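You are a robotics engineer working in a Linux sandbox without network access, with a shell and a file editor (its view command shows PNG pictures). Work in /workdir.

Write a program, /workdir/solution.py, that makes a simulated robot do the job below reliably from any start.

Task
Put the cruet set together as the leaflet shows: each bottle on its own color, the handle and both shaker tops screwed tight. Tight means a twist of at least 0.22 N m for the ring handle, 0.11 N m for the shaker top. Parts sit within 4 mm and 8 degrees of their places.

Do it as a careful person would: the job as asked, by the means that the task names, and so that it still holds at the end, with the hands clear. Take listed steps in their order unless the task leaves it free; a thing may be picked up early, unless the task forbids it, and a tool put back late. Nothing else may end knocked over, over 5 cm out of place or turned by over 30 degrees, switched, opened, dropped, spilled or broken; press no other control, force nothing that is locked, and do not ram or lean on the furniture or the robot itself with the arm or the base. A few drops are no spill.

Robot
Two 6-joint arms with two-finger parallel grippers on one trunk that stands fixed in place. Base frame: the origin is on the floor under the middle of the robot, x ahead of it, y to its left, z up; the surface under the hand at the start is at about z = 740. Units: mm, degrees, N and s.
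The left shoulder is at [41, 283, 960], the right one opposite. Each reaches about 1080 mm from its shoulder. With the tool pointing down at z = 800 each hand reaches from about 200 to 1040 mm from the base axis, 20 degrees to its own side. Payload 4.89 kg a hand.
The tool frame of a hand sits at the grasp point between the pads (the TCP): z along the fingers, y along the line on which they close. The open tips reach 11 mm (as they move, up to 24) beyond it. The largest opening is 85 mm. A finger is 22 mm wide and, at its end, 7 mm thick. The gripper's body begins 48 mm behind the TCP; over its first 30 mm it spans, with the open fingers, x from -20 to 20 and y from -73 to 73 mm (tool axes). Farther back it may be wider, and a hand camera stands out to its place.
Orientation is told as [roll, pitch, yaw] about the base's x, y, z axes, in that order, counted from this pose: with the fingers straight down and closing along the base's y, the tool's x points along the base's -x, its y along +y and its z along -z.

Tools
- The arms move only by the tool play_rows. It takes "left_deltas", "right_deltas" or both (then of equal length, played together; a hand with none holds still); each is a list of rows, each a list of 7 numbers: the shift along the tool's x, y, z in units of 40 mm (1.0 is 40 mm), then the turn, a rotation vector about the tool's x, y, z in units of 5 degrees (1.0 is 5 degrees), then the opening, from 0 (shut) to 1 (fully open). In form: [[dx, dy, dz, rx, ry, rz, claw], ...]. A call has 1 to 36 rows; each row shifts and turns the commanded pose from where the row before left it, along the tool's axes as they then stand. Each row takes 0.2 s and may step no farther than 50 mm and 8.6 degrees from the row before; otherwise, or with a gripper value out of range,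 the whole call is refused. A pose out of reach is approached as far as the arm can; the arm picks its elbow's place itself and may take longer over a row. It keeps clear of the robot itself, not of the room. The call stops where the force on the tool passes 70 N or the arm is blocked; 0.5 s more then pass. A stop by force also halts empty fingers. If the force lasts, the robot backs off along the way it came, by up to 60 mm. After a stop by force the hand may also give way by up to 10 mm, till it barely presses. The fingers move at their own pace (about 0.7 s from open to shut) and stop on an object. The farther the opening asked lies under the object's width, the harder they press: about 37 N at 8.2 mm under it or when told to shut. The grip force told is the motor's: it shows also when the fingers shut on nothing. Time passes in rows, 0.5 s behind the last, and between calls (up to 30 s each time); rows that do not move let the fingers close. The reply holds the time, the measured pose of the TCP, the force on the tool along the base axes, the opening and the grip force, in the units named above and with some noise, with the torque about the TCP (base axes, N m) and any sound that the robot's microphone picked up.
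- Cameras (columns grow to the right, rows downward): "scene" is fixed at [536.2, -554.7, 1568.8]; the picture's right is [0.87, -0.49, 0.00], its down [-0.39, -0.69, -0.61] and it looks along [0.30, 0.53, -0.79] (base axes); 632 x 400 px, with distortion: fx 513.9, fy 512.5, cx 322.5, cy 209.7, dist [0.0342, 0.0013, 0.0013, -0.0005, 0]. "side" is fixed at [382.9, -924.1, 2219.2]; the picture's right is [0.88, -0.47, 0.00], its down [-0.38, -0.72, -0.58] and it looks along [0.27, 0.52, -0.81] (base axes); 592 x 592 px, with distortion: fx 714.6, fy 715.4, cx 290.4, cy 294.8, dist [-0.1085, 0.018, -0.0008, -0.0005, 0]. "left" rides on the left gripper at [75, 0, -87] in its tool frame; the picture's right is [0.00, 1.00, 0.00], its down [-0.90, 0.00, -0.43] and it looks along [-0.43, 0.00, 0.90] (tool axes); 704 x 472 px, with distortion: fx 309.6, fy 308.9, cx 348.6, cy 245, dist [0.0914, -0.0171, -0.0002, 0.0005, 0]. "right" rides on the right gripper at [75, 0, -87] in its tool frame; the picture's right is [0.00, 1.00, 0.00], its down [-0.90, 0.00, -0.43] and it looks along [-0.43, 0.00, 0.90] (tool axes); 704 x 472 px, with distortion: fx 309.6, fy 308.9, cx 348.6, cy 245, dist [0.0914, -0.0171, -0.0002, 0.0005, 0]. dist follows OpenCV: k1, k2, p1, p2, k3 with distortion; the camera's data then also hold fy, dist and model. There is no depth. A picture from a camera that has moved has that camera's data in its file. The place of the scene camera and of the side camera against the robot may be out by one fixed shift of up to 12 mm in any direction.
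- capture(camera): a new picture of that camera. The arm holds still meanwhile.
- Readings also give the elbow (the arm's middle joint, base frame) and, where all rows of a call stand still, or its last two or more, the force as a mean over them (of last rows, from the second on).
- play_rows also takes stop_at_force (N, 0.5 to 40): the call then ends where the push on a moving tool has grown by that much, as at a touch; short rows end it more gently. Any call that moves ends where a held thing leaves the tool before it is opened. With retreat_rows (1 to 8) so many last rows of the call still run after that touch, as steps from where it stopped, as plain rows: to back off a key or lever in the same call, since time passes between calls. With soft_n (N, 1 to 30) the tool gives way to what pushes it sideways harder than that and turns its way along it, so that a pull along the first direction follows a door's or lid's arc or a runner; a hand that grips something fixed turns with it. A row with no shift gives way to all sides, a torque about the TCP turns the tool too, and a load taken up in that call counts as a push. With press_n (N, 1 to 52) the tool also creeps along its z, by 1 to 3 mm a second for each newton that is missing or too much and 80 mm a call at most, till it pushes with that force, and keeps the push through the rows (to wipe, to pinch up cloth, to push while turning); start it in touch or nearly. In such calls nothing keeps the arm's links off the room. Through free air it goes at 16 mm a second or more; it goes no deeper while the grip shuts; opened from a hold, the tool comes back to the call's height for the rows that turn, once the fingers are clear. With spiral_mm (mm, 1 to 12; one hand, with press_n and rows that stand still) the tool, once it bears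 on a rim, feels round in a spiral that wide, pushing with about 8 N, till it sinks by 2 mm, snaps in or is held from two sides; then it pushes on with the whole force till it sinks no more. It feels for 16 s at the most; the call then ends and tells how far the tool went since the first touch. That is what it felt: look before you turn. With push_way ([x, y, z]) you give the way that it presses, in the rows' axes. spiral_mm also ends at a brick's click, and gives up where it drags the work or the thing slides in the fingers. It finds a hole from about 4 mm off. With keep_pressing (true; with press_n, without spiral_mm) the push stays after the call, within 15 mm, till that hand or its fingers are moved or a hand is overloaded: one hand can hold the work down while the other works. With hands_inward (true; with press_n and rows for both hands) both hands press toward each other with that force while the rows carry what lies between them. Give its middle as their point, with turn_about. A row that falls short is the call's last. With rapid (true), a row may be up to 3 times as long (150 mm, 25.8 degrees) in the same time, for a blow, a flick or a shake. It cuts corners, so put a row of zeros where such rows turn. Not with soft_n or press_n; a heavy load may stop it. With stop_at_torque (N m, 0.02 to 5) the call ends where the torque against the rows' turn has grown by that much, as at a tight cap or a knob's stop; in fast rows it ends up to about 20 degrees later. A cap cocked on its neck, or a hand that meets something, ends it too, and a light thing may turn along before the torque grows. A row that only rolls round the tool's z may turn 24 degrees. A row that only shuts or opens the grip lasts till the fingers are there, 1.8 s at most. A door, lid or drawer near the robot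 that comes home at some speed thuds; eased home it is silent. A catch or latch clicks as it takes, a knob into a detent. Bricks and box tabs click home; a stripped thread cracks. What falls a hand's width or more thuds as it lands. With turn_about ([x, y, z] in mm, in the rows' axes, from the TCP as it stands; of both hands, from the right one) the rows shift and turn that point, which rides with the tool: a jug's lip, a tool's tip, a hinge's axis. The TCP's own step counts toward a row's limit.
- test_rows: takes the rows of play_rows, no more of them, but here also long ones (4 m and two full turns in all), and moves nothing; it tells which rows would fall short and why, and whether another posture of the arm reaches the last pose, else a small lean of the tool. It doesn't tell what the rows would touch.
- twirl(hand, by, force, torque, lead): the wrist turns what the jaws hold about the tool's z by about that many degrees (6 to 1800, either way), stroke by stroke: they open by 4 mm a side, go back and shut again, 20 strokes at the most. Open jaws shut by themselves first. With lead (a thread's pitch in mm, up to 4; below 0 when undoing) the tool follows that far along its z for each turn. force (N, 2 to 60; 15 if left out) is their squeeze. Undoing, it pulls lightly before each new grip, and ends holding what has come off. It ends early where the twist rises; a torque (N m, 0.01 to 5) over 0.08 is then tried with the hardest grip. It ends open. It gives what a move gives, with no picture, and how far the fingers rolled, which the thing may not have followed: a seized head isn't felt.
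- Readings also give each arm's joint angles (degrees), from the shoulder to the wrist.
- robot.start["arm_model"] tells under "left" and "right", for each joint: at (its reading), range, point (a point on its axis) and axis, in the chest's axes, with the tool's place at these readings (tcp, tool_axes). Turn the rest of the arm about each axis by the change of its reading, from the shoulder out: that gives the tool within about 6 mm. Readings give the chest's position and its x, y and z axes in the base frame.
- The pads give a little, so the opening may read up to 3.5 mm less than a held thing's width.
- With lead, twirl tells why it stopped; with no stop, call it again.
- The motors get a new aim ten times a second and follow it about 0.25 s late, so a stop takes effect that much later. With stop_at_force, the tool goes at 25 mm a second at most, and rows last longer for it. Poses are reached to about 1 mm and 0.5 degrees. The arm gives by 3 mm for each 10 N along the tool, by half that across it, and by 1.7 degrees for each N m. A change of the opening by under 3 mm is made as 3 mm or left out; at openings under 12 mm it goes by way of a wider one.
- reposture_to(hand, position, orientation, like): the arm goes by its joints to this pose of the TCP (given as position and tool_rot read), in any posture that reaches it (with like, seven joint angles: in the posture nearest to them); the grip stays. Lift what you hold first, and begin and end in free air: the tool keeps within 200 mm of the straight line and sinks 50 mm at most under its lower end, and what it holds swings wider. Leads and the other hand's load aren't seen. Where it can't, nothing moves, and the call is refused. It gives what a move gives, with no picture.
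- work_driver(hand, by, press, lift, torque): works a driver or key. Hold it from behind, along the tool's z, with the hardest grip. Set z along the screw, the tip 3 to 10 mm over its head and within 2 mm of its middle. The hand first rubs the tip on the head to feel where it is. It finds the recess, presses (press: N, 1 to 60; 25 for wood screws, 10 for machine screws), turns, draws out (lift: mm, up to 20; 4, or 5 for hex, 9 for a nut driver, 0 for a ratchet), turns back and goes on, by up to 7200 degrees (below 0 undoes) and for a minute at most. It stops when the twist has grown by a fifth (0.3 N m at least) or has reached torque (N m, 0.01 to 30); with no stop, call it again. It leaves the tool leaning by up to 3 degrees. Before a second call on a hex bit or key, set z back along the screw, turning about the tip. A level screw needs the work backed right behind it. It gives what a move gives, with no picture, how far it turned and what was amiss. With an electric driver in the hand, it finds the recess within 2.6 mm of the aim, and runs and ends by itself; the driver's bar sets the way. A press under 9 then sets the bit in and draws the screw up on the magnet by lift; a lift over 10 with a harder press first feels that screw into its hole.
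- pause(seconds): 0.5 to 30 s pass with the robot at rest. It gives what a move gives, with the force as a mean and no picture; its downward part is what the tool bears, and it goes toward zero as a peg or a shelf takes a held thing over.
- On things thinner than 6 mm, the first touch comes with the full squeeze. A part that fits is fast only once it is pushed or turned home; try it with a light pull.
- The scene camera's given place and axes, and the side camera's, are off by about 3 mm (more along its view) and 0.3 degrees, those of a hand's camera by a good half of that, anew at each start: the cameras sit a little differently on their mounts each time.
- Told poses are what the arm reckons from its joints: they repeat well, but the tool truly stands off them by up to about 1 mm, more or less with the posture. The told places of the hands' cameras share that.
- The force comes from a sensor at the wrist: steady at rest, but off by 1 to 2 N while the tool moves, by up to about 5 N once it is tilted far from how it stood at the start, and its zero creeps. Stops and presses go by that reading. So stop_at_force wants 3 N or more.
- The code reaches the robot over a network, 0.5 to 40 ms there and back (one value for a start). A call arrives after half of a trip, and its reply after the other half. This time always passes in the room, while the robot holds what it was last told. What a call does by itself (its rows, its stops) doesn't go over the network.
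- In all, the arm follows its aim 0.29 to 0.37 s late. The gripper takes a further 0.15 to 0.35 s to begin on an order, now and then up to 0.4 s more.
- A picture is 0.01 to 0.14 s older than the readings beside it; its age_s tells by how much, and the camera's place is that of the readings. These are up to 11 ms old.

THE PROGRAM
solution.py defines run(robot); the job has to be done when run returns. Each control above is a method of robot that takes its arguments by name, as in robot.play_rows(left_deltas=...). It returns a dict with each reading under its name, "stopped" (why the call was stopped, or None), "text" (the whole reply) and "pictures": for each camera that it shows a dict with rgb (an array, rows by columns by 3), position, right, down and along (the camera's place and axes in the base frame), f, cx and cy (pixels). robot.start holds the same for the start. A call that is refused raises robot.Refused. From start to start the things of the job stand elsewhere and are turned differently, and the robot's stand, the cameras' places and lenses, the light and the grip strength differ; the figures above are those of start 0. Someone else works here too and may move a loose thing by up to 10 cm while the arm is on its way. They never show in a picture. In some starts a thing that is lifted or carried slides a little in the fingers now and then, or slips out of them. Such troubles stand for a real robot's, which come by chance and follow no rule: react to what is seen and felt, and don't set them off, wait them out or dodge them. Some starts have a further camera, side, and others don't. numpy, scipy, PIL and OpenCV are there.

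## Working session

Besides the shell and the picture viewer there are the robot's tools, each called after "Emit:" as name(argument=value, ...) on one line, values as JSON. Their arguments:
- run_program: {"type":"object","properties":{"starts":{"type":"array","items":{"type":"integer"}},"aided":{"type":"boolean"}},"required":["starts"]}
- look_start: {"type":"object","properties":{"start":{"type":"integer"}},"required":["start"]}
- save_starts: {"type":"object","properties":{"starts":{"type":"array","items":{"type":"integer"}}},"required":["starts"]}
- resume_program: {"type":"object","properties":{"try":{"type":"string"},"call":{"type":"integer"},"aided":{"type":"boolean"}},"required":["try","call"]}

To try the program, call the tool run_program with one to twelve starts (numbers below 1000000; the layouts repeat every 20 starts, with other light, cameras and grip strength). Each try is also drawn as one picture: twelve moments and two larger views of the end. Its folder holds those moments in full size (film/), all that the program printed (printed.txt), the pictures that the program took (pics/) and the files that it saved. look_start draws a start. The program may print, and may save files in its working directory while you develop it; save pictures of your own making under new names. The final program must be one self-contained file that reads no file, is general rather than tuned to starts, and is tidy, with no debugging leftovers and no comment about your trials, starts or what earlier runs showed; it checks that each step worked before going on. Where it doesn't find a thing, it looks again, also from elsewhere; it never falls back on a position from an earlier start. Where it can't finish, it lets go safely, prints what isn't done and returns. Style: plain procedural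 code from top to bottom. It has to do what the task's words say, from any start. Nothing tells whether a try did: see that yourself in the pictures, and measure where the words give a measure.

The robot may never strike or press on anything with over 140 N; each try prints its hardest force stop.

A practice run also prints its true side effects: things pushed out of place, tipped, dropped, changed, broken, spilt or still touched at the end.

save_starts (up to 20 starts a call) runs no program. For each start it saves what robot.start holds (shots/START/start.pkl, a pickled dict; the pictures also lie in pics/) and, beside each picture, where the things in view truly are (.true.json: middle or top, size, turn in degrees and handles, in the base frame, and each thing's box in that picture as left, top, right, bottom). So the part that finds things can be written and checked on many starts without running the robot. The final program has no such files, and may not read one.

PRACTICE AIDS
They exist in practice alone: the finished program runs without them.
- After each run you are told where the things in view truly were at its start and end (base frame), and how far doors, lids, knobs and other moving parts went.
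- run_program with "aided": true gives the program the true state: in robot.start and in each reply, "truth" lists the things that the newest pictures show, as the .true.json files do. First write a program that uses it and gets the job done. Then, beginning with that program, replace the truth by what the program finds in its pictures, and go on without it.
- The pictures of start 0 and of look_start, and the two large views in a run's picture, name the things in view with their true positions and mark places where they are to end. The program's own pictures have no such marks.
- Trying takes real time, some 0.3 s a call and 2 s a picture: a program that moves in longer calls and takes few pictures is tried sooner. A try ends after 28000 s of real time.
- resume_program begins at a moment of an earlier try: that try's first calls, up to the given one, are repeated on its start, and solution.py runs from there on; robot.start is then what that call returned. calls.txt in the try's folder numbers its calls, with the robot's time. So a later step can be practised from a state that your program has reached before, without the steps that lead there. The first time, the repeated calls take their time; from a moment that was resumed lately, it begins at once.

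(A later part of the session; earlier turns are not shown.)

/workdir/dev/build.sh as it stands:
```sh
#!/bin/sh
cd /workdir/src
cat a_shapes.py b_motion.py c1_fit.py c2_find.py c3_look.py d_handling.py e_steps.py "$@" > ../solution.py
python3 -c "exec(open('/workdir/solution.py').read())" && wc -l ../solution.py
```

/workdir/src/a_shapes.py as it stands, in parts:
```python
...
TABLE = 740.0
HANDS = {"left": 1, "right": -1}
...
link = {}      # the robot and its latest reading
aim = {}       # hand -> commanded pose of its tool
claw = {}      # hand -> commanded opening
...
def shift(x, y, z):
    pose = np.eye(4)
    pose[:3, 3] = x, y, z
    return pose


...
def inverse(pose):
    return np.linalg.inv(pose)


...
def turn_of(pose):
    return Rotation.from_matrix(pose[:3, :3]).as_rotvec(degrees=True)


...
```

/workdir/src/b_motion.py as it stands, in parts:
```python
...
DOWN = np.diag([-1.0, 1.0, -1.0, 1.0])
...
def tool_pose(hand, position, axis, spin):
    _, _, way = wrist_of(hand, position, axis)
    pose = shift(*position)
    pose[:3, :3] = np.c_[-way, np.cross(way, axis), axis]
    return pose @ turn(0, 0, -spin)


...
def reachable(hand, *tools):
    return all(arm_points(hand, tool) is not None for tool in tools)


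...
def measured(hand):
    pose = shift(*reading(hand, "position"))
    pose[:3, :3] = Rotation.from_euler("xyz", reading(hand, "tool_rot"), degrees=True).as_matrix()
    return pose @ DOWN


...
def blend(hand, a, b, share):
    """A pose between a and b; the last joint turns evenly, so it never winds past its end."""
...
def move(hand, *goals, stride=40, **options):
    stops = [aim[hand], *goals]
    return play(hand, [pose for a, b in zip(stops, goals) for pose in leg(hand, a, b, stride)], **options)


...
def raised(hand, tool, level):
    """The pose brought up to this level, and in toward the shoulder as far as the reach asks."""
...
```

```bash
cd /workdir; cat > src/x_reach.py <<'EOF'


import pickle
def run(robot):
    link.update(robot=robot, reading=robot.start, hand="left")
    for hand in HANDS:
        aim[hand], claw[hand] = measured(hand), 85.0
    for hand in HANDS:
        move(hand, shift(420, 520 * HANDS[hand], 1020) @ DOWN)
    rng=np.random.default_rng(1); out=[]
    while len(out)<900:
        hand=('left','right')[len(out)%2]
        p=np.array([rng.uniform(440,1050),rng.uniform(-620,620),TABLE+rng.uniform(15,120)])
        t=rng.choice([0,25,45,52]); a=rng.uniform(0,2*np.pi)
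        axis=np.array([math.sin(math.radians(t))*math.cos(a),math.sin(math.radians(t))*math.sin(a),-math.cos(math.radians(t))])
        tool=tool_pose(hand,p,axis,rng.uniform(-168,168)); back=tool@shift(0,0,-85)
        if not reachable(hand,tool,back): continue
        stops=[aim[hand],raised(hand,back,TABLE+200),back,tool]
        poses=[stops[0]]+[blend(hand,stops[0],stops[1],k/16) for k in range(1,17)]+stops[2:]
        rows=[]
        for A,B in zip(poses,poses[1:]):
            step=inverse(A)@B; rows.append([float(v) for v in (*step[:3,3]/40,*turn_of(step)/5,1.0)])
        try: r=robot.test_rows(**{f'{hand}_deltas':rows})['text']
        except robot.Refused as e: r='REFUSED '+str(e)
        out.append((hand,poses,r))
    pickle.dump(out,open('reach.pkl','wb'))
EOF
dev/build.sh x_reach.py
```

```text
1431 ../solution.py
```

Emit:
run_program(starts=[37], aided=true)

```text
start 37: the program ran to its end; ended at 13 s after 902 calls; force stops 0; side effects: none; picture: runs/021_start37/film.png
truly, at the start (base frame, mm): cruet stand base middle [833.0, 105.0, 782.0], turned -90.0 degrees; bottle frame middle [719.0, 291.0, 750.0], turned 68.0 degrees; oil cruet middle [724.0, -228.0, 790.0], turned -31.0 degrees; cruet stopper middle [918.0, 416.0, 760.0], turned 166.0 degrees; vinegar cruet middle [670.0, 77.0, 790.0], turned -34.0 degrees; cruet stopper middle [795.0, 541.0, 760.0], turned 158.0 degrees; salt shaker middle [806.0, -51.0, 779.0], turned -103.0 degrees; pepper shaker middle [936.0, -43.0, 779.0], turned -126.0 degrees; ring handle middle [895.0, 307.0, 749.0], turned 142.0 degrees; shaker top middle [823.0, -204.0, 751.0], turned 54.0 degrees; shaker top middle [664.0, -34.0, 751.0], turned -156.0 degrees; stopper holder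 middle [820.0, 450.0, 751.0], turned -90.0 degrees
truly, at the end (base frame, mm): cruet stand base middle [833.0, 105.0, 782.0], turned -90.0 degrees; bottle frame middle [719.0, 291.0, 750.0], turned 68.0 degrees; oil cruet middle [724.0, -228.0, 790.0], turned -31.0 degrees; cruet stopper middle [918.0, 416.0, 760.0], turned 166.0 degrees; vinegar cruet middle [670.0, 77.0, 790.0], turned -34.0 degrees; cruet stopper middle [795.0, 541.0, 760.0], turned 158.0 degrees; salt shaker middle [806.0, -51.0, 779.0], turned -103.0 degrees; pepper shaker middle [936.0, -43.0, 779.0], turned -126.0 degrees; ring handle middle [895.0, 307.0, 749.0], turned 142.0 degrees; shaker top middle [823.0, -204.0, 751.0], turned 54.0 degrees; shaker top middle [664.0, -34.0, 751.0], turned -156.0 degrees
```

```bash
cd /workdir; ls; wc -l src/*.py; cat dev/build.sh; cat src/a_shapes.py src/b_motion.py
```

```text
bak
dev
m1.png
pics
runs
shots
solution.py
src
start0
  202 src/a_shapes.py
  216 src/b_motion.py
  155 src/c1_fit.py
  195 src/c2_find.py
  156 src/c3_look.py
  248 src/d_handling.py
  233 src/e_steps.py
   86 src/x_aided.py
   69 src/x_dev.py
   27 src/x_drop.py
   26 src/x_reach.py
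 1613 total
#!/bin/sh
cd /workdir/src
cat a_shapes.py b_motion.py c1_fit.py c2_find.py c3_look.py d_handling.py e_steps.py "$@" > ../solution.py
python3 -c "exec(open('/workdir/solution.py').read())" && wc -l ../solution.py
"""Assemble the cruet set: base, frame, ring handle, bottles, shaker tops, stoppers.

Lengths are mm, angles degrees, forces N, twists N m. A pose is a 4 x 4 matrix.
A part's own frame has its origin in the middle of its foot and z along its axis.
"""
import math
from itertools import product

import cv2
import numpy as np
from scipy import ndimage
from scipy.spatial import cKDTree
from scipy.spatial.transform import Rotation

TABLE = 740.0
HANDS = {"left": 1, "right": -1}
BOTTLES = ("pepper", "salt", "vinegar", "oil")
SMALL = ("top1", "top2", "stopper1", "stopper2")
PARTS = ("base", "frame", "handle") + BOTTLES + SMALL
POCKETS = {"pepper": (34, -34), "salt": (-34, -34), "vinegar": (34, 34), "oil": (-34, 34)}
COLOURS = {"pepper": "blue", "salt": "white", "vinegar": "red", "oil": "green"}
HEIGHTS = {"pepper": 78, "salt": 78, "vinegar": 100, "oil": 100}
SQUARE_ON = (0, 90, 180, 270)
POCKET_FLOOR, FRAME_SEAT, POST_TOP, HANDLE_SEAT, PIN_TOP, CORK = 12, 50, 67, 71, 84, 14

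link = {}      # the robot and its latest reading
aim = {}       # hand -> commanded pose of its tool
claw = {}      # hand -> commanded opening
place = {}     # thing -> its pose as last seen
fitted = []    # parts that sit in the stand
missed = {}    # part -> where it was when it went missing
table = {"clutter": np.zeros((1, 3)), "margin": np.zeros((1, 1))}     # its colour, its extent, other things on it


# ---------------------------------------------------------------- poses

def shift(x, y, z):
    pose = np.eye(4)
    pose[:3, 3] = x, y, z
    return pose


def turn(x, y, z):
    pose = np.eye(4)
    pose[:3, :3] = Rotation.from_rotvec([x, y, z], degrees=True).as_matrix()
    return pose


def inverse(pose):
    return np.linalg.inv(pose)


def apply(pose, points):
    return points @ pose[:3, :3].T + pose[:3, 3]


def unit(v):
    return v / np.maximum(np.linalg.norm(v, axis=-1, keepdims=True), 1e-9)


def turn_of(pose):
    return Rotation.from_matrix(pose[:3, :3]).as_rotvec(degrees=True)


def gap(a, b):
    return np.linalg.norm(a[:3, 3] - b[:3, 3])


def angle(a, b):
    return np.linalg.norm(turn_of(inverse(a) @ b))


def lean(pose):
    return math.degrees(math.acos(np.clip(pose[2, 2], -1, 1)))


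def kind_of(name):
    return name.rstrip("12")


# ---------------------------------------------------------------- shapes of the parts
# A shape is a list of skins. A skin is a series of closed outlines, from the
# underside round the outside to the top, with a colour for each band between them.

def circle(radius, z, apart=0.0):
    """A circle, or with its quarters set apart, a square with round corners."""
    a = (np.arange(24) + 0.5) * np.pi / 12
    ways = np.c_[np.cos(a), np.sin(a)]
    return np.c_[1.005 * radius * ways + apart * np.sign(ways), np.full(24, z)]


def oblong(half, z, cut=0.01, at=(0, 0)):
    x, y = np.broadcast_to(half, 2)
    side = np.array([(x, cut - y), (x, y - cut), (x - cut, y), (cut - x, y)])
    return np.c_[np.r_[side, -side] + at, np.full(8, z)]


def skin(outlines, colours):
    return np.array(outlines), [colours] * (len(outlines) - 1) if isinstance(colours, str) else colours


def turned(profile, colours):
    return skin([circle(r + 0.01, z) for r, z in profile], colours)


def base_shape():
    skins = [skin([oblong(68, 0, 15), oblong(70, 0, 16), oblong(70, 17, 16), oblong(54, 17, 1)], "steel"),
             turned([(15, 17), (13, 17), (7.5, 26), (7.5, 44), (12, 46), (12, 50), (0, 50)], "steel"),
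             skin([oblong(5, 50), oblong(5, POST_TOP), oblong(0.1, POST_TOP)], "steel"),
             turned([(2.7, POST_TOP), (2.7, PIN_TOP), (0, PIN_TOP)], "steel")]
    for name, at in POCKETS.items():
        pocket = [oblong(half, z, at=at) for half, z in ((34, 17), (19.4, 17), (19.4, 12), (17, 12), (0.1, 12))]
        skins.append(skin(pocket, ["steel"] * 3 + [COLOURS[name]]))
    return skins


def frame_shape():
    skins = [skin([oblong(62, 0, 11), oblong(63.9, 0, 12), oblong(63.9, 4, 12), oblong(54, 4, 1)], "steel"),
             turned([(12.2, 4), (12.2, 21), (8, 21)], "steel"),
             skin([oblong(8, 21), oblong(5.6, 21), oblong(5.6, 0)], ["steel", "dark"])]
    for at in POCKETS.values():
        skins.append(skin([oblong(28.5, 4, at=28.5 * np.sign(at)), oblong(19.6, 4, at=at),
                           oblong(19.6, 0, at=at), oblong(21, 0, at=at)], "steel"))
    return skins


def handle_shape():
    ring = [apply(shift(0, 0, 62.2) @ turn(90, 0, 0), circle(16.5 + 3.8 * math.cos(a), 3.8 * math.sin(a)))
            for a in np.arange(-6, 8) * np.pi / 6]
    return [turned([(0, 0), (3.2, 0), (12, 0), (12, 16.3), (5.2, 22.3), (5.2, 45)], ["dark"] + ["steel"] * 4),
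            skin(ring, "steel")]


def bottle_shape(name):
    top, colour = HEIGHTS[name], COLOURS[name]
    neck = [(10.7, 65.7), (10.7, 76.6), (9.7, top), (8, top)] if top < 90 else [(10.5, 81.3), (10.5, top), (5.8, top)]
    shoulder = neck[0][1]
    body = [circle(2.2 * math.cos(a) + 0.01, (2.2 if k < 4 else shoulder - 2.2) + 2.2 * math.sin(a), 15.6)
            for k, a in enumerate(np.radians([-90, -60, -30, 0, 0, 30, 60, 90]))]
    return [skin([circle(0, 0)] + body + [circle(0, shoulder)], colour),
            turned(neck + [(0, top)], [colour] * (len(neck) - 1) + ["dark"])]


SHAPES = {
    "base": base_shape(),
    "frame": frame_shape(),
    "handle": handle_shape(),
    **{name: bottle_shape(name) for name in BOTTLES},
    "top": [turned([(0, 16), (11.2, 16), (11.2, 0), (14.4, 0), (14.4, 16.3), (9.1, 22), (0, 22)],
                   ["grey"] * 2 + ["steel"] * 4)],
    "stopper": [turned([(0, 0), (5.2, 0), (5.2, CORK), (10.3, CORK), (10.3, 17.5), (5, 21.5), (10.35, 25.2),
                        (10.35, 36.2), (6, 39.6), (3, 40.9), (0, 41.2)], ["wood"] * 2 + ["steel"] * 8)],
    "holder": [skin([oblong((45, 22), 0), oblong((45, 22), 22), oblong(0.1, 22)], "wood")],
}


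def make_model(skins):
    """Triangles, surface points with their normals and colours, and edges of a shape."""
    triangles, surface, edges = [], [], []
    for outlines, colours in skins:
        after = np.roll(outlines, -1, axis=1)
        normals = unit(np.cross(after[1:] - outlines[:-1], outlines[1:] - after[:-1]))
        for j, colour in enumerate(colours):
            for i in range(outlines.shape[1]):
                a, b, c, d = outlines[j, i], after[j, i], after[j + 1, i], outlines[j + 1, i]
                wide = max(np.linalg.norm(b - a), np.linalg.norm(c - d))
                edges.append((a, d, normals[j, i], normals[j, i - 1], {colour}))
                if wide < 0.1:
                    continue
                triangles += [(a, b, c), (a, c, d)]
                if j:
                    edges.append((a, b, normals[j, i], normals[j - 1, i], {colour, colours[j - 1]}))
                for v in spread(np.linalg.norm(d - a), 4):
                    p, q = a + v * (d - a), b + v * (c - b)
                    surface += [(p + u * (q - p), normals[j, i], colour) for u in spread(np.linalg.norm(q - p), 4)]
    marks = [(a + u * (b - a), unit(b - a), m, n, len(paints) > 1 or m @ n < 0.83, paints == {"steel"},
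              length / len(spread(length, 2.5)))
             for a, b, m, n, paints in edges for length in [np.linalg.norm(b - a)] if length > 0.5
             for u in spread(length, 2.5) if len(paints) > 1 or m @ n < 0.9999]
    model = dict(zip(("points", "normals", "colours"), map(np.array, zip(*surface))))
    model.update(zip(("edge", "along", "left", "right", "sharp", "shiny", "length"), map(np.array, zip(*marks))))
    model["triangles"] = np.array(triangles)
    cloud = np.r_[model["points"], model["edge"][model["sharp"]]]
    model["cloud"] = cloud[np.unique(np.round(cloud / 3.5), axis=0, return_index=True)[1]]
    return model


def spread(length, spacing):
    count = max(1, round(length / spacing))
    return (np.arange(count) + 0.5) / count


MODELS = {kind: make_model(skins) for kind, skins in SHAPES.items()}


def cloud_of(name, pose):
    return apply(pose, MODELS[kind_of(name)]["cloud"])


def obstacles(*but):
    return np.vstack([table["clutter"]] + [cloud_of(name, pose) for name, pose in place.items() if name not in but])


# ---------------------------------------------------------------- the arms

UPPER_ARM, FOREARM, WRIST_ASIDE, WRIST_LINK, WRIST_TO_TCP = 425, 392, 134, 100, 242
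DOWN = np.diag([-1.0, 1.0, -1.0, 1.0])


def shoulder_of(hand):
    return np.array([60.0, 420.0 * HANDS[hand], 960.0])


def nearest_hands(spot):
    return sorted(HANDS, key=lambda hand: np.linalg.norm(spot - shoulder_of(hand)[:2]))


def wrist_of(hand, position, axis):
    """The wrist's middle, the normal of the arm's plane and the way of the wrist's link."""
    wrist = position - WRIST_TO_TCP * axis
    x, y, _ = wrist - shoulder_of(hand)
    heading = math.atan2(y, x) + math.asin(HANDS[hand] * WRIST_ASIDE / max(math.hypot(x, y), WRIST_ASIDE))
    normal = np.array([-math.sin(heading), math.cos(heading), 0])
    return wrist, normal, unit(np.cross(axis, normal))


def spin_of(hand, tool):
    """How far the last joint is turned in this pose."""
    _, _, way = wrist_of(hand, tool[:3, 3], tool[:3, 2])
    return math.degrees(math.atan2(way @ -tool[:3, 1], way @ -tool[:3, 0]))


def tool_pose(hand, position, axis, spin):
    _, _, way = wrist_of(hand, position, axis)
    pose = shift(*position)
    pose[:3, :3] = np.c_[-way, np.cross(way, axis), axis]
    return pose @ turn(0, 0, -spin)


def arm_points(hand, tool):
    """Wrist, wrist link's end, forearm's end and elbow; None where the pose is out of reach."""
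    wrist, normal, way = wrist_of(hand, tool[:3, 3], tool[:3, 2])
    knee = wrist - WRIST_LINK * way
    end = knee + HANDS[hand] * WRIST_ASIDE * normal
    span = end - shoulder_of(hand)
    length = np.linalg.norm(span)
    if not 260 < length < UPPER_ARM + FOREARM - 14 or abs(spin_of(hand, tool)) > 169:
        return None
    ahead = (length ** 2 + UPPER_ARM ** 2 - FOREARM ** 2) / (2 * length)
    up = math.sqrt(UPPER_ARM ** 2 - ahead ** 2)
    return wrist, knee, end, shoulder_of(hand) + (ahead * span + up * np.cross(span, normal)) / length


def reachable(hand, *tools):
    return all(arm_points(hand, tool) is not None for tool in tools)


def tip_reach(width):
    """How far the finger tips stand beyond the TCP at this opening."""
    return math.sqrt(57.15 ** 2 - (width / 2 - 5.1) ** 2) - 32.85


def gripper_boxes(width):
    """Lower and upper corners of the boxes that make up the gripper's half on the +y side."""
    y, z = width / 2, tip_reach(width)
    return np.array([[(-11, y, z - 38), (11, y + 7, z)],
                     [(-11, y, z - 46), (11, y + 13, z - 6)],
                     [(-14, y + 3, z - 60), (14, y + 22, z - 30)],
                     [(-14, y + 3, z - 64), (14, y + 31, z - 39)],
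                     [(-20, 0, -100), (20, max(61, y + 31), -40)],
                     [(-40, 0, -200), (40, 43, -78)],
                     [(30, 0, -124), (88, 25, -80)],
                     [(88, 0, -124), (101, 25, -98)],
                     [(-57, 0, -126), (-30, 19, -83)]])


def table_room(tool, width):
    low, high = gripper_boxes(width).transpose(1, 0, 2)
    up = tool[2, :3] * [1, -np.sign(tool[2, 1]), 1]
    heights = tool[2, 3] - TABLE + np.minimum(low * up, high * up).sum(axis=1)
    return min(heights[:2].min(), heights[2:].min() - 8)


def room(hand, tool, width, points):
    """The least distance of gripper and forearm from the points."""
    local = apply(inverse(tool), points)
    local[:, 1] = np.abs(local[:, 1])
    local = local[(np.abs(local[:, 0]) < 140) & (local[:, 1] < 115) & (local[:, 2] < 65)]
    least = 40.0
    for low, high in gripper_boxes(width):
        beyond = np.maximum(np.maximum(low - local, local - high), 0)
        least = min(least, np.sqrt((beyond ** 2).sum(axis=1).min(initial=1e4)))
    joints = [tool[:3, 3] - 150 * tool[:3, 2], *(arm_points(hand, tool) or ())]
    for a, b in zip(joints, joints[1:]):
        if min(a[2], b[2]) < points[:, 2].max() + 110:
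            share = np.clip((points - a) @ (b - a) / ((b - a) @ (b - a)), 0, 1)
            least = min(least, np.linalg.norm(points - a - share[:, None] * (b - a), axis=1).min() - 68,
                        min(a[2], b[2]) - TABLE - 68)
    return least


# ---------------------------------------------------------------- moving

def reading(hand, what):
    return link["reading"][f"{hand}_{what}"]


def measured(hand):
    pose = shift(*reading(hand, "position"))
    pose[:3, :3] = Rotation.from_euler("xyz", reading(hand, "tool_rot"), degrees=True).as_matrix()
    return pose @ DOWN


def play(hand, poses, **options):
    """Lead the tool through these poses, a row each. Returns why it was stopped, or None."""
    for first in range(0, len(poses), 36):
        rows = []
        for pose in poses[first:first + 36]:
            step = inverse(aim[hand]) @ pose
            rows.append([float(v) for v in (*step[:3, 3] / 40, *turn_of(step) / 5, claw[hand] / 85)])
            aim[hand] = pose
        link["reading"] = link["robot"].play_rows(**{f"{hand}_deltas": rows}, **options)
        stopped = link["reading"]["stopped"]
        if stopped or "press_n" in options:
            aim[hand] = measured(hand)
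        if stopped:
            return stopped
    return None


def blend(hand, a, b, share):
    """A pose between a and b; the last joint turns evenly, so it never winds past its end."""
    position, axis = ((1 - share) * a[:3, k] + share * b[:3, k] for k in (3, 2))
    if angle(a, b) < 20:
        pose = a @ turn(*share * turn_of(inverse(a) @ b))
        pose[:3, 3] = position
        return pose
    return tool_pose(hand, position, unit(axis), (1 - share) * spin_of(hand, a) + share * spin_of(hand, b))


def leg(hand, a, b, stride):
    count = max(1, math.ceil(gap(a, b) / stride), math.ceil(angle(a, b) / 8))
    while True:
        poses = [a] + [blend(hand, a, b, (i + 1) / count) for i in range(count)]
        if max(map(angle, poses, poses[1:])) < 8.2:
            return poses[1:]
        count += 1 + count // 4


def move(hand, *goals, stride=40, **options):
    stops = [aim[hand], *goals]
    return play(hand, [pose for a, b in zip(stops, goals) for pose in leg(hand, a, b, stride)], **options)


def rise(hand, height, stride=20, **options):
    return move(hand, shift(0, 0, height) @ aim[hand], stride=stride, **options)


def settle(hand, goal):
    """Go to a pose in free air and take out what the readings show to be left over."""
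    stopped = move(hand, goal, stride=15)
    for _ in range(3):
        if stopped or (gap(measured(hand), goal) < 0.3 and angle(measured(hand), goal) < 0.3):
            break
        aim[hand] = measured(hand)
        stopped = move(hand, goal)
    return stopped


def jaws(hand, width):
    claw[hand] = float(np.clip(width, 0, 85))
    play(hand, [aim[hand]])
    return reading(hand, "gripper_width")


def raised(hand, tool, level):
    """The pose brought up to this level, and in toward the shoulder as far as the reach asks."""
    high = shift(0, 0, max(0, level - tool[2, 3])) @ tool
    position, spin = high[:3, 3].copy(), np.clip(spin_of(hand, tool), -165, 165)
    for _ in range(30):
        if reachable(hand, high):
            break
        position += 8 * unit((shoulder_of(hand) - position) * [1, 1, 0])
        high = tool_pose(hand, position, tool[:3, 2], spin)
    return high


def travel(hand, goal, load=None):
    """Go up, across and down to a pose, high enough to clear all things. load: (part, its pose in the hand)."""
    points = obstacles(*(load or ())[:1])
    tree, width = cKDTree(points), reading(hand, "gripper_width")

    def clear(tool):
        if load:
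            cloud = cloud_of(load[0], tool @ load[1])[::3]
            if cloud[:, 2].min() < TABLE + 18 or tree.query(cloud, distance_upper_bound=20)[0].min() < 20:
                return False
        return room(hand, tool, max(width, claw[hand]), points) > 18

    start = aim[hand]
    lowest = max(min(start[2, 3], goal[2, 3]), 0 if load else TABLE + 150)
    for level in np.arange(lowest, TABLE + 340, 15).tolist() or [lowest]:
        over = raised(hand, start, level), raised(hand, goal, level)
        if all(map(clear, [over[0]] + leg(hand, *over, 20))):
            break
    return move(hand, *over, goal, stride=25 if load else 45)


def park(hand):
    spot = shift(420, 520 * HANDS[hand], 1020) @ DOWN
    if gap(aim[hand], spot) > 20:
        travel(hand, spot)


def use(hand):
    """Make room for this hand by parking the other one."""
    park("left" if hand == "right" else "right")
```

```bash
cd /workdir; cat src/d_handling.py
```

```text
# ---------------------------------------------------------------- picking up and putting down

# A grip: its height on the part, the lowest height for the finger tips, how far the tips may pass the gripped
# point, the part's width there, and the directions in which the jaws may close. A part is fitted by its first grip.
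ANY_WAY = range(0, 360, 15)
LOW_GRIPS = [(34, 1.5, 13, 36, SQUARE_ON), (14, 1.5, 13, 36, SQUARE_ON)]
GRIPS = {"base": [(61, 51.5, 9.5, 10.2, SQUARE_ON)],
         "frame": [(14, 5.5, 8.5, 25, ANY_WAY)],
         "handle": [(70, 50, 20, 8, (0, 180)), (11, 1.5, 9, 24, ANY_WAY)],
         **dict.fromkeys(("pepper", "salt"), [(57, 46, 11, 36, SQUARE_ON)] + LOW_GRIPS),
         **dict.fromkeys(("vinegar", "oil"), [(69, 56, 13, 36, SQUARE_ON)] + LOW_GRIPS),
         "top": [(12, 1.5, 6, 29, ANY_WAY)],
         "stopper": [(30, 16, 7.4, 21, ANY_WAY)]}
STAND_OFF, PUSH = 85, 60


def grip_depth(pose, pad, lowest, width):
    """How far the tips can pass the gripped point, given in the pose of the pads on the part."""
    tool = pose @ pad
    floor = pose[2, 3] + lowest if lean(pose) < 30 else TABLE + 1.5
    if tool[2, 2] > -0.6:
        return -1
    return (tool[2, 3] - floor - 11 * abs(tool[2, 0]) - (width / 2 + 7) * abs(tool[2, 1])) / -tool[2, 2]


def strain(hand, tool):
    """A cost for slanted, far or wound-up poses."""
    far = np.linalg.norm(tool[:2, 3] - shoulder_of(hand)[:2])
    return 0.12 * (180 - lean(tool)) + 0.004 * far + 0.006 * abs(spin_of(hand, tool))


def crowding(hand, tool, width, points):
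    """A cost for coming close to other things on the way in or out along the fingers."""
    least = min(room(hand, tool @ shift(0, 0, -back), width, points) for back in (0, 25, 50))
    if least < 2 or table_room(tool, width) < 0:
        return math.inf
    return max(0, 14 - least) ** 2 / 12


def plan_grasp(name, goals, pose=None, grip=None, square=False, sweep=0):
    """The best way to take a part from its pose to one of the goals, or None.

    With square, the fingers lie along its axis; with sweep, they can roll that far either way at the goal."""
    pose = place[name] if pose is None else pose
    height, lowest, deepest, width, ways = grip or GRIPS[kind_of(name)][name == "handle" and lean(pose) > 30]
    in_stand = goals[0][2, 3] > TABLE + 10 and lean(goals[0]) < 10
    floors = TABLE, goals[0][2, 3] + max(lowest, height - deepest) - 3 if in_stand else TABLE
    points = obstacles(name)
    near = [np.r_[points[:1], points[(np.linalg.norm(points[:, :2] - at[:2, 3], axis=1) < 420)
                                     & (points[:, 2] > floor)]] for at, floor in zip((pose, goals[0]), floors)]
    options = []
    for way in ways:
        axes = shift(0, 0, height) @ turn(0, 0, way)
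        for slant in (0,) if square else range(-136, 137, 8):
            for aside in (0, -6, 6) if name in BOTTLES and abs(slant) < 10 else (0,):
                pad = axes @ turn(0, slant, 0) @ DOWN @ shift(aside, 0, 0)
                depth = min(grip_depth(pose, pad, lowest, width), deepest)
                for hand in HANDS:
                    tool = pose @ pad @ shift(0, 0, depth - tip_reach(width))
                    if depth > 0.5 and reachable(hand, tool, tool @ shift(0, 0, -STAND_OFF), shift(0, 0, 30) @ tool):
                        cost = strain(hand, tool) + 0.1 * abs(aside) + (hand != link["hand"])
                        options.append((cost, hand, axes, pad, depth, tool))
    best = {"cost": math.inf}
    for cost, hand, axes, pad, depth, tool in sorted(options, key=lambda option: option[0]):
        if cost + 2 > best["cost"]:
            break
        squeeze, margin = min((crowding(hand, tool, width + m, near[0]) + (20 - m) / 3, m) for m in (20, 10))
        for goal in goals:
            reach = min(depth, grip_depth(goal, pad, lowest, width))
            hold = pad @ shift(0, 0, reach - tip_reach(width))
            end = goal @ hold
            total = cost + squeeze + strain(hand, end) + max(0, 3 - reach)
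            ends = [end @ turn(0, 0, sweep), end @ turn(0, 0, -sweep)] if sweep else [end]
            above = shift(0, 0, 100 if in_stand else 60) @ end, end @ shift(0, 0, -STAND_OFF)
            if reach > 0.5 and total < best["cost"] and reachable(hand, *ends, *above):
                total += max(crowding(hand, end, width + 8, near[1]) for end in ends)
                if total < best["cost"]:
                    best = {"cost": total, "hand": hand, "name": name, "hold": hold, "axes": axes, "goal": goal,
                            "width": width, "open": width + margin}
    return best if "hand" in best else None


def holding(grasp):
    return abs(reading(grasp["hand"], "gripper_width") - grasp["width"] + 0.8) < 3.5 and claw[grasp["hand"]] == 0


def pick_up(grasp):
    """Look at the part from close by, grip it and lift it. False if that didn't work."""
    hand, name, hold = grasp["hand"], grasp["name"], grasp["hold"]
    use(hand)
    link["hand"], claw[hand], expected = hand, grasp["open"], place[name]
    travel(hand, expected @ hold @ shift(0, 0, -STAND_OFF))
    if not look_at(hand, name):
        return False
    tool = place[name] @ hold
    if gap(expected, place[name]) > 6 or angle(expected, place[name]) > 8 or not reachable(hand, tool):
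        return False
    settle(hand, tool @ shift(0, 0, 30 - STAND_OFF))
    if not move(hand, tool, stride=10, stop_at_force=8):
        settle(hand, tool)
        jaws(hand, 0)
        if holding(grasp) and not rise(hand, 22, stride=8) and holding(grasp):
            return True
    let_go(hand, grasp["open"])
    lose(name, place[name][:3, 3])
    return False


def let_go(hand, width):
    """Open the jaws and draw back along the fingers."""
    jaws(hand, width)
    move(hand, raised(hand, aim[hand] @ shift(0, 0, -STAND_OFF), 0), stride=20)


def carry(grasp, above):
    """Bring the held part over its goal. False if it was lost or stopped on the way."""
    hand, name = grasp["hand"], grasp["name"]
    stopped = travel(hand, shift(0, 0, above) @ grasp["goal"] @ grasp["hold"], (name, inverse(grasp["hold"])))
    return not stopped and holding(grasp)


def touch_down(grasp, goal, above, force):
    """Lower the part from above a goal till it touches. Returns how high it then is over the goal."""
    hand, tool = grasp["hand"], goal @ grasp["hold"]
    if not settle(hand, shift(0, 0, above) @ tool):
        move(hand, shift(0, 0, -8) @ tool, stride=4, stop_at_force=force)
    return measured(hand)[2, 3] - tool[2, 3]


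def put_down(grasp):
    """Set the held part on the table at its goal, or elsewhere if something is in the way there."""
    hand, name, done = grasp["hand"], grasp["name"], False
    for attempt in range(3):
        if attempt:
            table["clutter"] = np.r_[table["clutter"], [[*grasp["goal"][:2, 3], TABLE + 10]]]
            rise(hand, 30)
            aim_at_table(grasp)
        if holding(grasp) and carry(grasp, 25):
            look_in_hand(snap(hand), grasp)
            done = touch_down(grasp, grasp["goal"], 14, 8 if name == "base" else 3) < 6 and holding(grasp)
        if done or not holding(grasp):
            break
    if done:
        note(name, grasp["goal"])
    else:
        lose(name, aim[hand][:3, 3])
    let_go(hand, grasp["width"] + 14)
    return done


def aim_at_table(grasp):
    """Change the goal to a free spot near the hand."""
    spot = free_spot(grasp["name"], {grasp["hand"]: 720}, aim[grasp["hand"]][:2, 3])
    goal = grasp["goal"].copy()
    goal[:2, 3] = spot
    goal[2, 3] += TABLE - cloud_of(grasp["name"], goal)[:, 2].min()
    grasp["goal"] = goal


def free_spot(name, within, near):
    """A place on the table for a part, with room round it, that the hands in within reach from straight above."""
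    spots = np.mgrid[540:860:10.0, -560:561:10.0].reshape(2, -1).T
    points = obstacles(name)
    size = np.linalg.norm(MODELS[kind_of(name)]["cloud"][:, :2], axis=1).max()
    space = cKDTree(points[:, :2]).query(spots)[0] - size
    tall = cKDTree(points[(points[:, 2] > TABLE + 45) | (points[:, 2] == 0), :2]).query(spots)[0] - size
    far = np.max([np.linalg.norm(spots - shoulder_of(hand)[:2], axis=1) - reach
                  for hand, reach in within.items()], axis=0)
    cost = (np.linalg.norm(spots - near, axis=1) / 100 + np.maximum(0, far) / 10
            + np.maximum(0, 45 - space) / 4 + np.maximum(0, 85 - tall) / 15
            + 100 * (space < 8) + 100 * (margin_at(spots) < size + 15))
    return spots[np.argmin(cost)]


def spot_goals(name, hand, rest):
    spot = free_spot(name, {hand: 780, nearest_hands(place["base"][:2, 3])[0]: 720}, place[name][:2, 3])
    return [shift(*spot, TABLE) @ turn(0, 0, yaw) @ rest for yaw in range(0, 360, 30)]


def plan_setting_out(name):
    """A grasp that stands a part up within easy reach, or else lays it there so that it can be stood up next."""
    rests, rolls = rest_poses(name), range(0, 360, 30) if lean(place[name]) > 120 else [0]
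    for grip in GRIPS[name] if name in BOTTLES else [None]:
        for hand in nearest_hands(place[name][:2, 3]):
            standing = spot_goals(name, hand, rests[0])
            grasp = plan_grasp(name, standing, grip=grip)
            if not grasp and rests[1:]:
                lying = [goal @ turn(0, 0, roll) for goal in spot_goals(name, hand, rests[1])
                         if plan_grasp(name, standing, goal) for roll in rolls]
                grasp = lying and plan_grasp(name, lying, grip=grip)
            if grasp:
                return grasp
    return None


def plan_push(name):
    """A hand, its tool's pose just behind a part, and the shift by which it pushes the part toward more room."""
    points, cloud = obstacles(name), cloud_of(name, place[name])
    tree, middle, headings = cKDTree(points[:, :2]), cloud.mean(axis=0), []
    for yaw in range(0, 360, 10):
        way = turn(0, 0, yaw)[:3, 0]
        spaces = [tree.query((cloud + length * way)[:, :2])[0].min() for length in np.linspace(0, PUSH, 6)]
        if min(spaces) > min(spaces[0], 6) - 2 and margin_at((middle + PUSH * way)[:2]) > 70:
            in_line = np.linalg.norm(np.cross(cloud - middle, way)[:, 2:], axis=1) < 10
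            headings.append((spaces[-1], yaw, way, ((cloud[in_line] - middle) @ way).min()))
    for _, yaw, way, back in sorted(headings, key=lambda heading: -heading[0]):
        options = []
        for hand, backward, sideways, spin in product(HANDS, (0, 20, 40), (0, -20, 20, -40, 40), (0, 180)):
            tool = turn(0, 0, yaw) @ turn(sideways, -backward, 0) @ DOWN @ turn(0, 0, spin)
            tool[:3, 3] = middle + (back - 17) * way - tip_reach(0) * tool[:3, 2]
            tool[2, 3] += 3 - table_room(tool, 0)
            path = [shift(*length * way) @ tool for length in np.linspace(0, PUSH + 6, 4)]
            if reachable(hand, *path, *(pose @ shift(0, 0, -STAND_OFF) for pose in path)):
                if room(hand, tool, 0, cloud) > 3:
                    cost = strain(hand, tool) + max(crowding(hand, pose, 0, points) for pose in path)
                    options.append((cost, hand, tool, (PUSH + 6) * way))
        best = min(options, key=lambda option: option[0], default=[math.inf])
        if best[0] < math.inf:
            return best[1:]
    return None


def push_clear(name):
    """With the shut finger tips, push a part away from what keeps the fingers from getting round it."""
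    plan, spot = plan_push(name), place[name][:3, 3]
    if plan:
        hand, tool, way = plan
        use(hand)
        link["hand"], claw[hand], spot = hand, 0.0, spot + way
        travel(hand, tool @ shift(0, 0, -STAND_OFF))
        settle(hand, tool @ shift(0, 0, 30 - STAND_OFF))
        if not move(hand, tool, stride=10, stop_at_force=8):
            move(hand, shift(*way) @ tool, stride=5, stop_at_force=8)
        move(hand, shift(*-0.08 * way) @ aim[hand] @ shift(0, 0, -STAND_OFF), stride=15)
    lose(name, spot)
    return plan is not None


def set_out(name):
    """Bring a part a step nearer to standing free and within easy reach. False if there is no way to.

    The two ends of a lying top look much alike, so it is looked at afresh once it has been moved."""
    grasp, unsure = plan_setting_out(name), kind_of(name) == "top" and 30 < lean(place[name]) < 150
    if grasp and pick_up(grasp) and put_down(grasp) and unsure:
        lose(name, place[name][:3, 3])
    return bool(grasp) or push_clear(name)
```

```bash
cd /workdir; cat src/e_steps.py
```

```text
# ---------------------------------------------------------------- putting a part in its seat

# kind: height over the seat for looking, height just over the rim, height under which it has gone in,
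# the push that ends the way down, and the step by which it feels about for the opening
ENTRIES = {"frame": (45, 40, 2.5, 6, 0.7), "handle": (40, 19, 8, 4, 0.8),
           **dict.fromkeys(BOTTLES, (58, 48, 2.2, 7, 1.2)),
           "top": (55, 18, 8, 4, 1.2), "stopper": (55, 20, 12.3, 4, 0.7)}
HANDLE_TWIST, TOP_TWIST = 0.22, 0.11


def seat_of(name, on):
    """Where a part belongs; on names the bottle that a top or stopper goes on."""
    seat = place["base"].copy()
    if on:
        seat[:3, 3] = apply(place[on], np.array([0, 0, HEIGHTS[on] - (CORK if "stopper" in name else 12)]))
    elif name in BOTTLES:
        frame = place["frame"] @ shift(0, 0, -FRAME_SEAT)
        frame = min((frame @ turn(0, 0, yaw) for yaw in SQUARE_ON), key=lambda pose: angle(pose, seat))
        seat = blend(link["hand"], seat, frame, 0.5) @ shift(*POCKETS[name], POCKET_FLOOR)
    else:
        seat = seat @ shift(0, 0, FRAME_SEAT if name == "frame" else HANDLE_SEAT)
    return seat


def plan_fitting(name, on):
    """A grasp that takes a standing part straight to its seat, or None."""
    if lean(place[name]) > 30:
        return None
    seat, kind = seat_of(name, on), kind_of(name)
    x, y, _ = apply(inverse(seat), place["base"][:3, 3])
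    yaws = SQUARE_ON if name in BOTTLES + ("frame",) else np.add(ANY_WAY, math.degrees(math.atan2(y, x)))
    return plan_grasp(name, [seat @ turn(0, 0, yaw) for yaw in yaws],
                      square=kind in ("handle", "top", "stopper"), sweep=20 if kind == "top" else 0)


def take_aim(grasp, on):
    """From over the seat, see both the part in the fingers and the seat. False if the stand isn't there."""
    view, before = snap(grasp["hand"]), seat_of(grasp["name"], on)
    look_in_hand(view, grasp)
    if not look_at_stand(view, on):
        lose("base", place["base"][:3, 3])
        return False
    grasp["goal"] = seat_of(grasp["name"], on) @ inverse(before) @ grasp["goal"]
    return True


def insert(grasp, on):
    """Lower the part into its seat. While it lands too high, lift it, look again and try a little aside."""
    hand = grasp["hand"]
    look, rim, entered, force, step = ENTRIES[kind_of(grasp["name"])]
    twists = (2, -2) if grasp["name"] in BOTTLES + ("frame",) else ()
    rounds = [[(0, 0, 0)], [(0, 0, 0)] + [(0, 0, yaw) for yaw in twists]]
    rounds += [[(r * step * math.cos(a), r * step * math.sin(a), 0) for a in np.arange(6 * r) * np.pi / (3 * r)]
               for r in (1, 2)]
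    if not carry(grasp, look):
        return False
    for offsets in rounds:
        if not take_aim(grasp, on):
            return False
        for x, y, yaw in offsets:
            goal = grasp["goal"] @ shift(x, y, 0) @ turn(0, 0, yaw)
            height = touch_down(grasp, goal, rim, force)
            if not holding(grasp):
                return False
            if height < entered:
                grasp["goal"] = goal
                return True
            rise(hand, rim - height, stride=8)
        rise(hand, look - rim, stride=15)
    return False


def twist_of(hand):
    """The twist that the tool exerts, clockwise from above."""
    play(hand, [aim[hand]] * 2)
    return -float(measured(hand)[:3, 2] @ reading(hand, "torque"))


def roll(hand, degrees, pitch=0.0, **options):
    """Turn the tool about its own axis, clockwise from above, and follow a thread's pitch."""
    count = math.ceil(abs(degrees) / (6 if options else 20))
    step = turn(0, 0, degrees / count) @ shift(0, 0, pitch * degrees / count / 360)
    return play(hand, [aim[hand] @ np.linalg.matrix_power(step, i + 1) for i in range(count)], **options)


def screw(grasp, stroke, last, opening, pitch, needed):
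    """Screw the held part down in strokes that end at the wrist angle last. True once it bears the needed twist.

    It runs down quickly till the twist rises, and is then tightened in small steps with a margin."""
    hand, twists = grasp["hand"], []
    idle = twist_of(hand)
    for _ in range(math.ceil(360 * (7 / pitch + 1) / stroke)):
        left = spin_of(hand, aim[hand]) - last
        if twists or (left > 1 and roll(hand, left, pitch, stop_at_torque=0.08)):
            while holding(grasp) and spin_of(hand, aim[hand]) - 2.5 > last:
                roll(hand, 2.5)
                twists.append(twist_of(hand) - idle)
                if twists[-1] > needed + 0.13 or len(twists) > 28:
                    return max(twists) > 1.3 * needed
            twists = twists if max(twists, default=0) > 0.09 else []
        if not holding(grasp):
            return False
        jaws(hand, opening)
        roll(hand, -stroke)
        jaws(hand, 0)
    return False


def tighten_handle(grasp, on):
    return screw(grasp, 180, -90, 60, 1, HANDLE_TWIST)


def tighten_top(grasp, on):
    """Screw a top tight, in strokes as long as the things round it allow."""
    hand, opening = grasp["hand"], grasp["width"] + 8
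    points, tool, free = obstacles(grasp["name"], on), shift(0, 0, -4) @ aim[hand], []
    for way in (1, -1):
        rolled = [tool @ turn(0, 0, way * degrees) for degrees in range(15, 46, 3)]
        clear = [reachable(hand, pose) and room(hand, pose, opening, points) > 3.5 for pose in rolled]
        free.append(12 + 3 * np.cumprod(clear).sum())
    return screw(grasp, sum(free), spin_of(hand, tool) - free[0], opening, 2, TOP_TWIST)


def press_stopper(grasp, on):
    """Start the stopper in the neck, then press it home with the shut finger tips."""
    hand, tool = grasp["hand"], grasp["goal"] @ grasp["hold"]
    move(hand, shift(0, 0, -6) @ tool, stride=2, stop_at_force=14)
    jaws(hand, grasp["width"] + 8)
    dome = tool.copy()
    dome[:3, 3] = apply(grasp["goal"], np.array([0, 0, 41 + tip_reach(0)]))
    move(hand, shift(0, 0, 18) @ dome, stride=15)
    jaws(hand, 0)
    move(hand, shift(0, 0, -20) @ dome, stride=2, stop_at_force=38)
    if measured(hand)[2, 3] > dome[2, 3] + 1.5:
        play(hand, [aim[hand]] * 10, press_n=50)
    height = measured(hand)[2, 3] - dome[2, 3]
    rise(hand, 20)
    return abs(height) < 3


def sits(hand, name, on):
    """See whether a part that was let go is in its seat; if it doesn't show, look again with the wrist turned."""
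    for _ in range(2):
        view = snap(hand)
        if look_at_stand(view, on):
            pose, share = refine([view], name, place[name], [0.8, 0.8, 1, 0.7, 0.7, 2])
            if share > SEEN[name] and gap(pose, seat_of(name, on)) < 4 and lean(pose) < 8:
                place[name] = shift(*(pose - place[name])[:2, 3], 0) @ place[name] if on else pose
                return True
        spin = spin_of(hand, aim[hand])
        tool = tool_pose(hand, aim[hand][:3, 3], DOWN[:3, 2], spin - 90 * np.sign(spin))
        travel(hand, raised(hand, tool, TABLE + 200))
    return False


def fit(name, on=None, fasten=None):
    """Take a part, put it in its seat and fasten it; begin again wherever it is moved, dropped or won't go in."""
    for _ in range(14):
        if not (find("base") and find(name)):
            return False
        grasp = plan_fitting(name, on)
        if not grasp and not set_out(name):
            return False
        if grasp and pick_up(grasp):
            hand = grasp["hand"]
            if not insert(grasp, on):
                aim_at_table(grasp)
                if put_down(grasp):
                    lose(name, place[name][:3, 3])
                continue
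            fast = fasten(grasp, on) if fasten else True
            place[name] = measured(hand) @ inverse(grasp["hold"])
            place[name][:3, 3] = grasp["goal"][:3, 3]
            fitted.append(name)
            let_go(hand, grasp["width"] + 8)
            if sits(hand, name, on):
                return fast
            fitted.remove(name)
            lose(name, place[name][:3, 3])
    return False


# ---------------------------------------------------------------- the leaflet's steps

def set_base():
    """Have the base where both hands reach it from straight above, with room round it."""
    spot = free_spot("base", dict.fromkeys(HANDS, 770), place["base"][:2, 3])
    if np.linalg.norm(spot - place["base"][:2, 3]) < 25:
        return True
    grasp = plan_grasp("base", [shift(*spot, TABLE) @ turn(0, 0, yaw) for yaw in ANY_WAY])
    return grasp is None or (pick_up(grasp) and put_down(grasp))


def prepare():
    survey()
    return any(find("base") and set_base() and all(map(calibrate, HANDS)) for _ in range(5))


STEPS = [("setting out the base", prepare),
         ("the frame on the post", fit, "frame"),
         ("the ring handle screwed tight", fit, "handle", None, tighten_handle),
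         *[(f"the {name} bottle on its {COLOURS[name]} field", fit, name) for name in BOTTLES],
         ("the salt shaker's top screwed tight", fit, "top1", "salt", tighten_top),
         ("the pepper shaker's top screwed tight", fit, "top2", "pepper", tighten_top),
         ("the oil cruet's stopper", fit, "stopper1", "oil", press_stopper),
         ("the vinegar cruet's stopper", fit, "stopper2", "vinegar", press_stopper)]


def clear_away(hand):
    """Lower what the hand still holds till it rests, let go of it and park the hand."""
    aim[hand] = measured(hand)
    width = reading(hand, "gripper_width")
    if claw[hand] == 0 and width > 3:
        rise(hand, TABLE - aim[hand][2, 3], stride=10, stop_at_force=5)
        let_go(hand, width + 10)
    park(hand)


def run(robot):
    link.update(robot=robot, reading=robot.start, hand="left")
    for hand in HANDS:
        aim[hand], claw[hand] = measured(hand), 85.0
    undone = list(STEPS)
    try:
        while undone and undone[0][1](*undone[0][2:]):
            del undone[0]
    except robot.Refused as refusal:
        print("The robot refused a call:", refusal)
    for hand in HANDS:
        clear_away(hand)
    print("Not done: " + "; ".join(step[0] for step in undone) if undone else "The cruet set is together.")
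```

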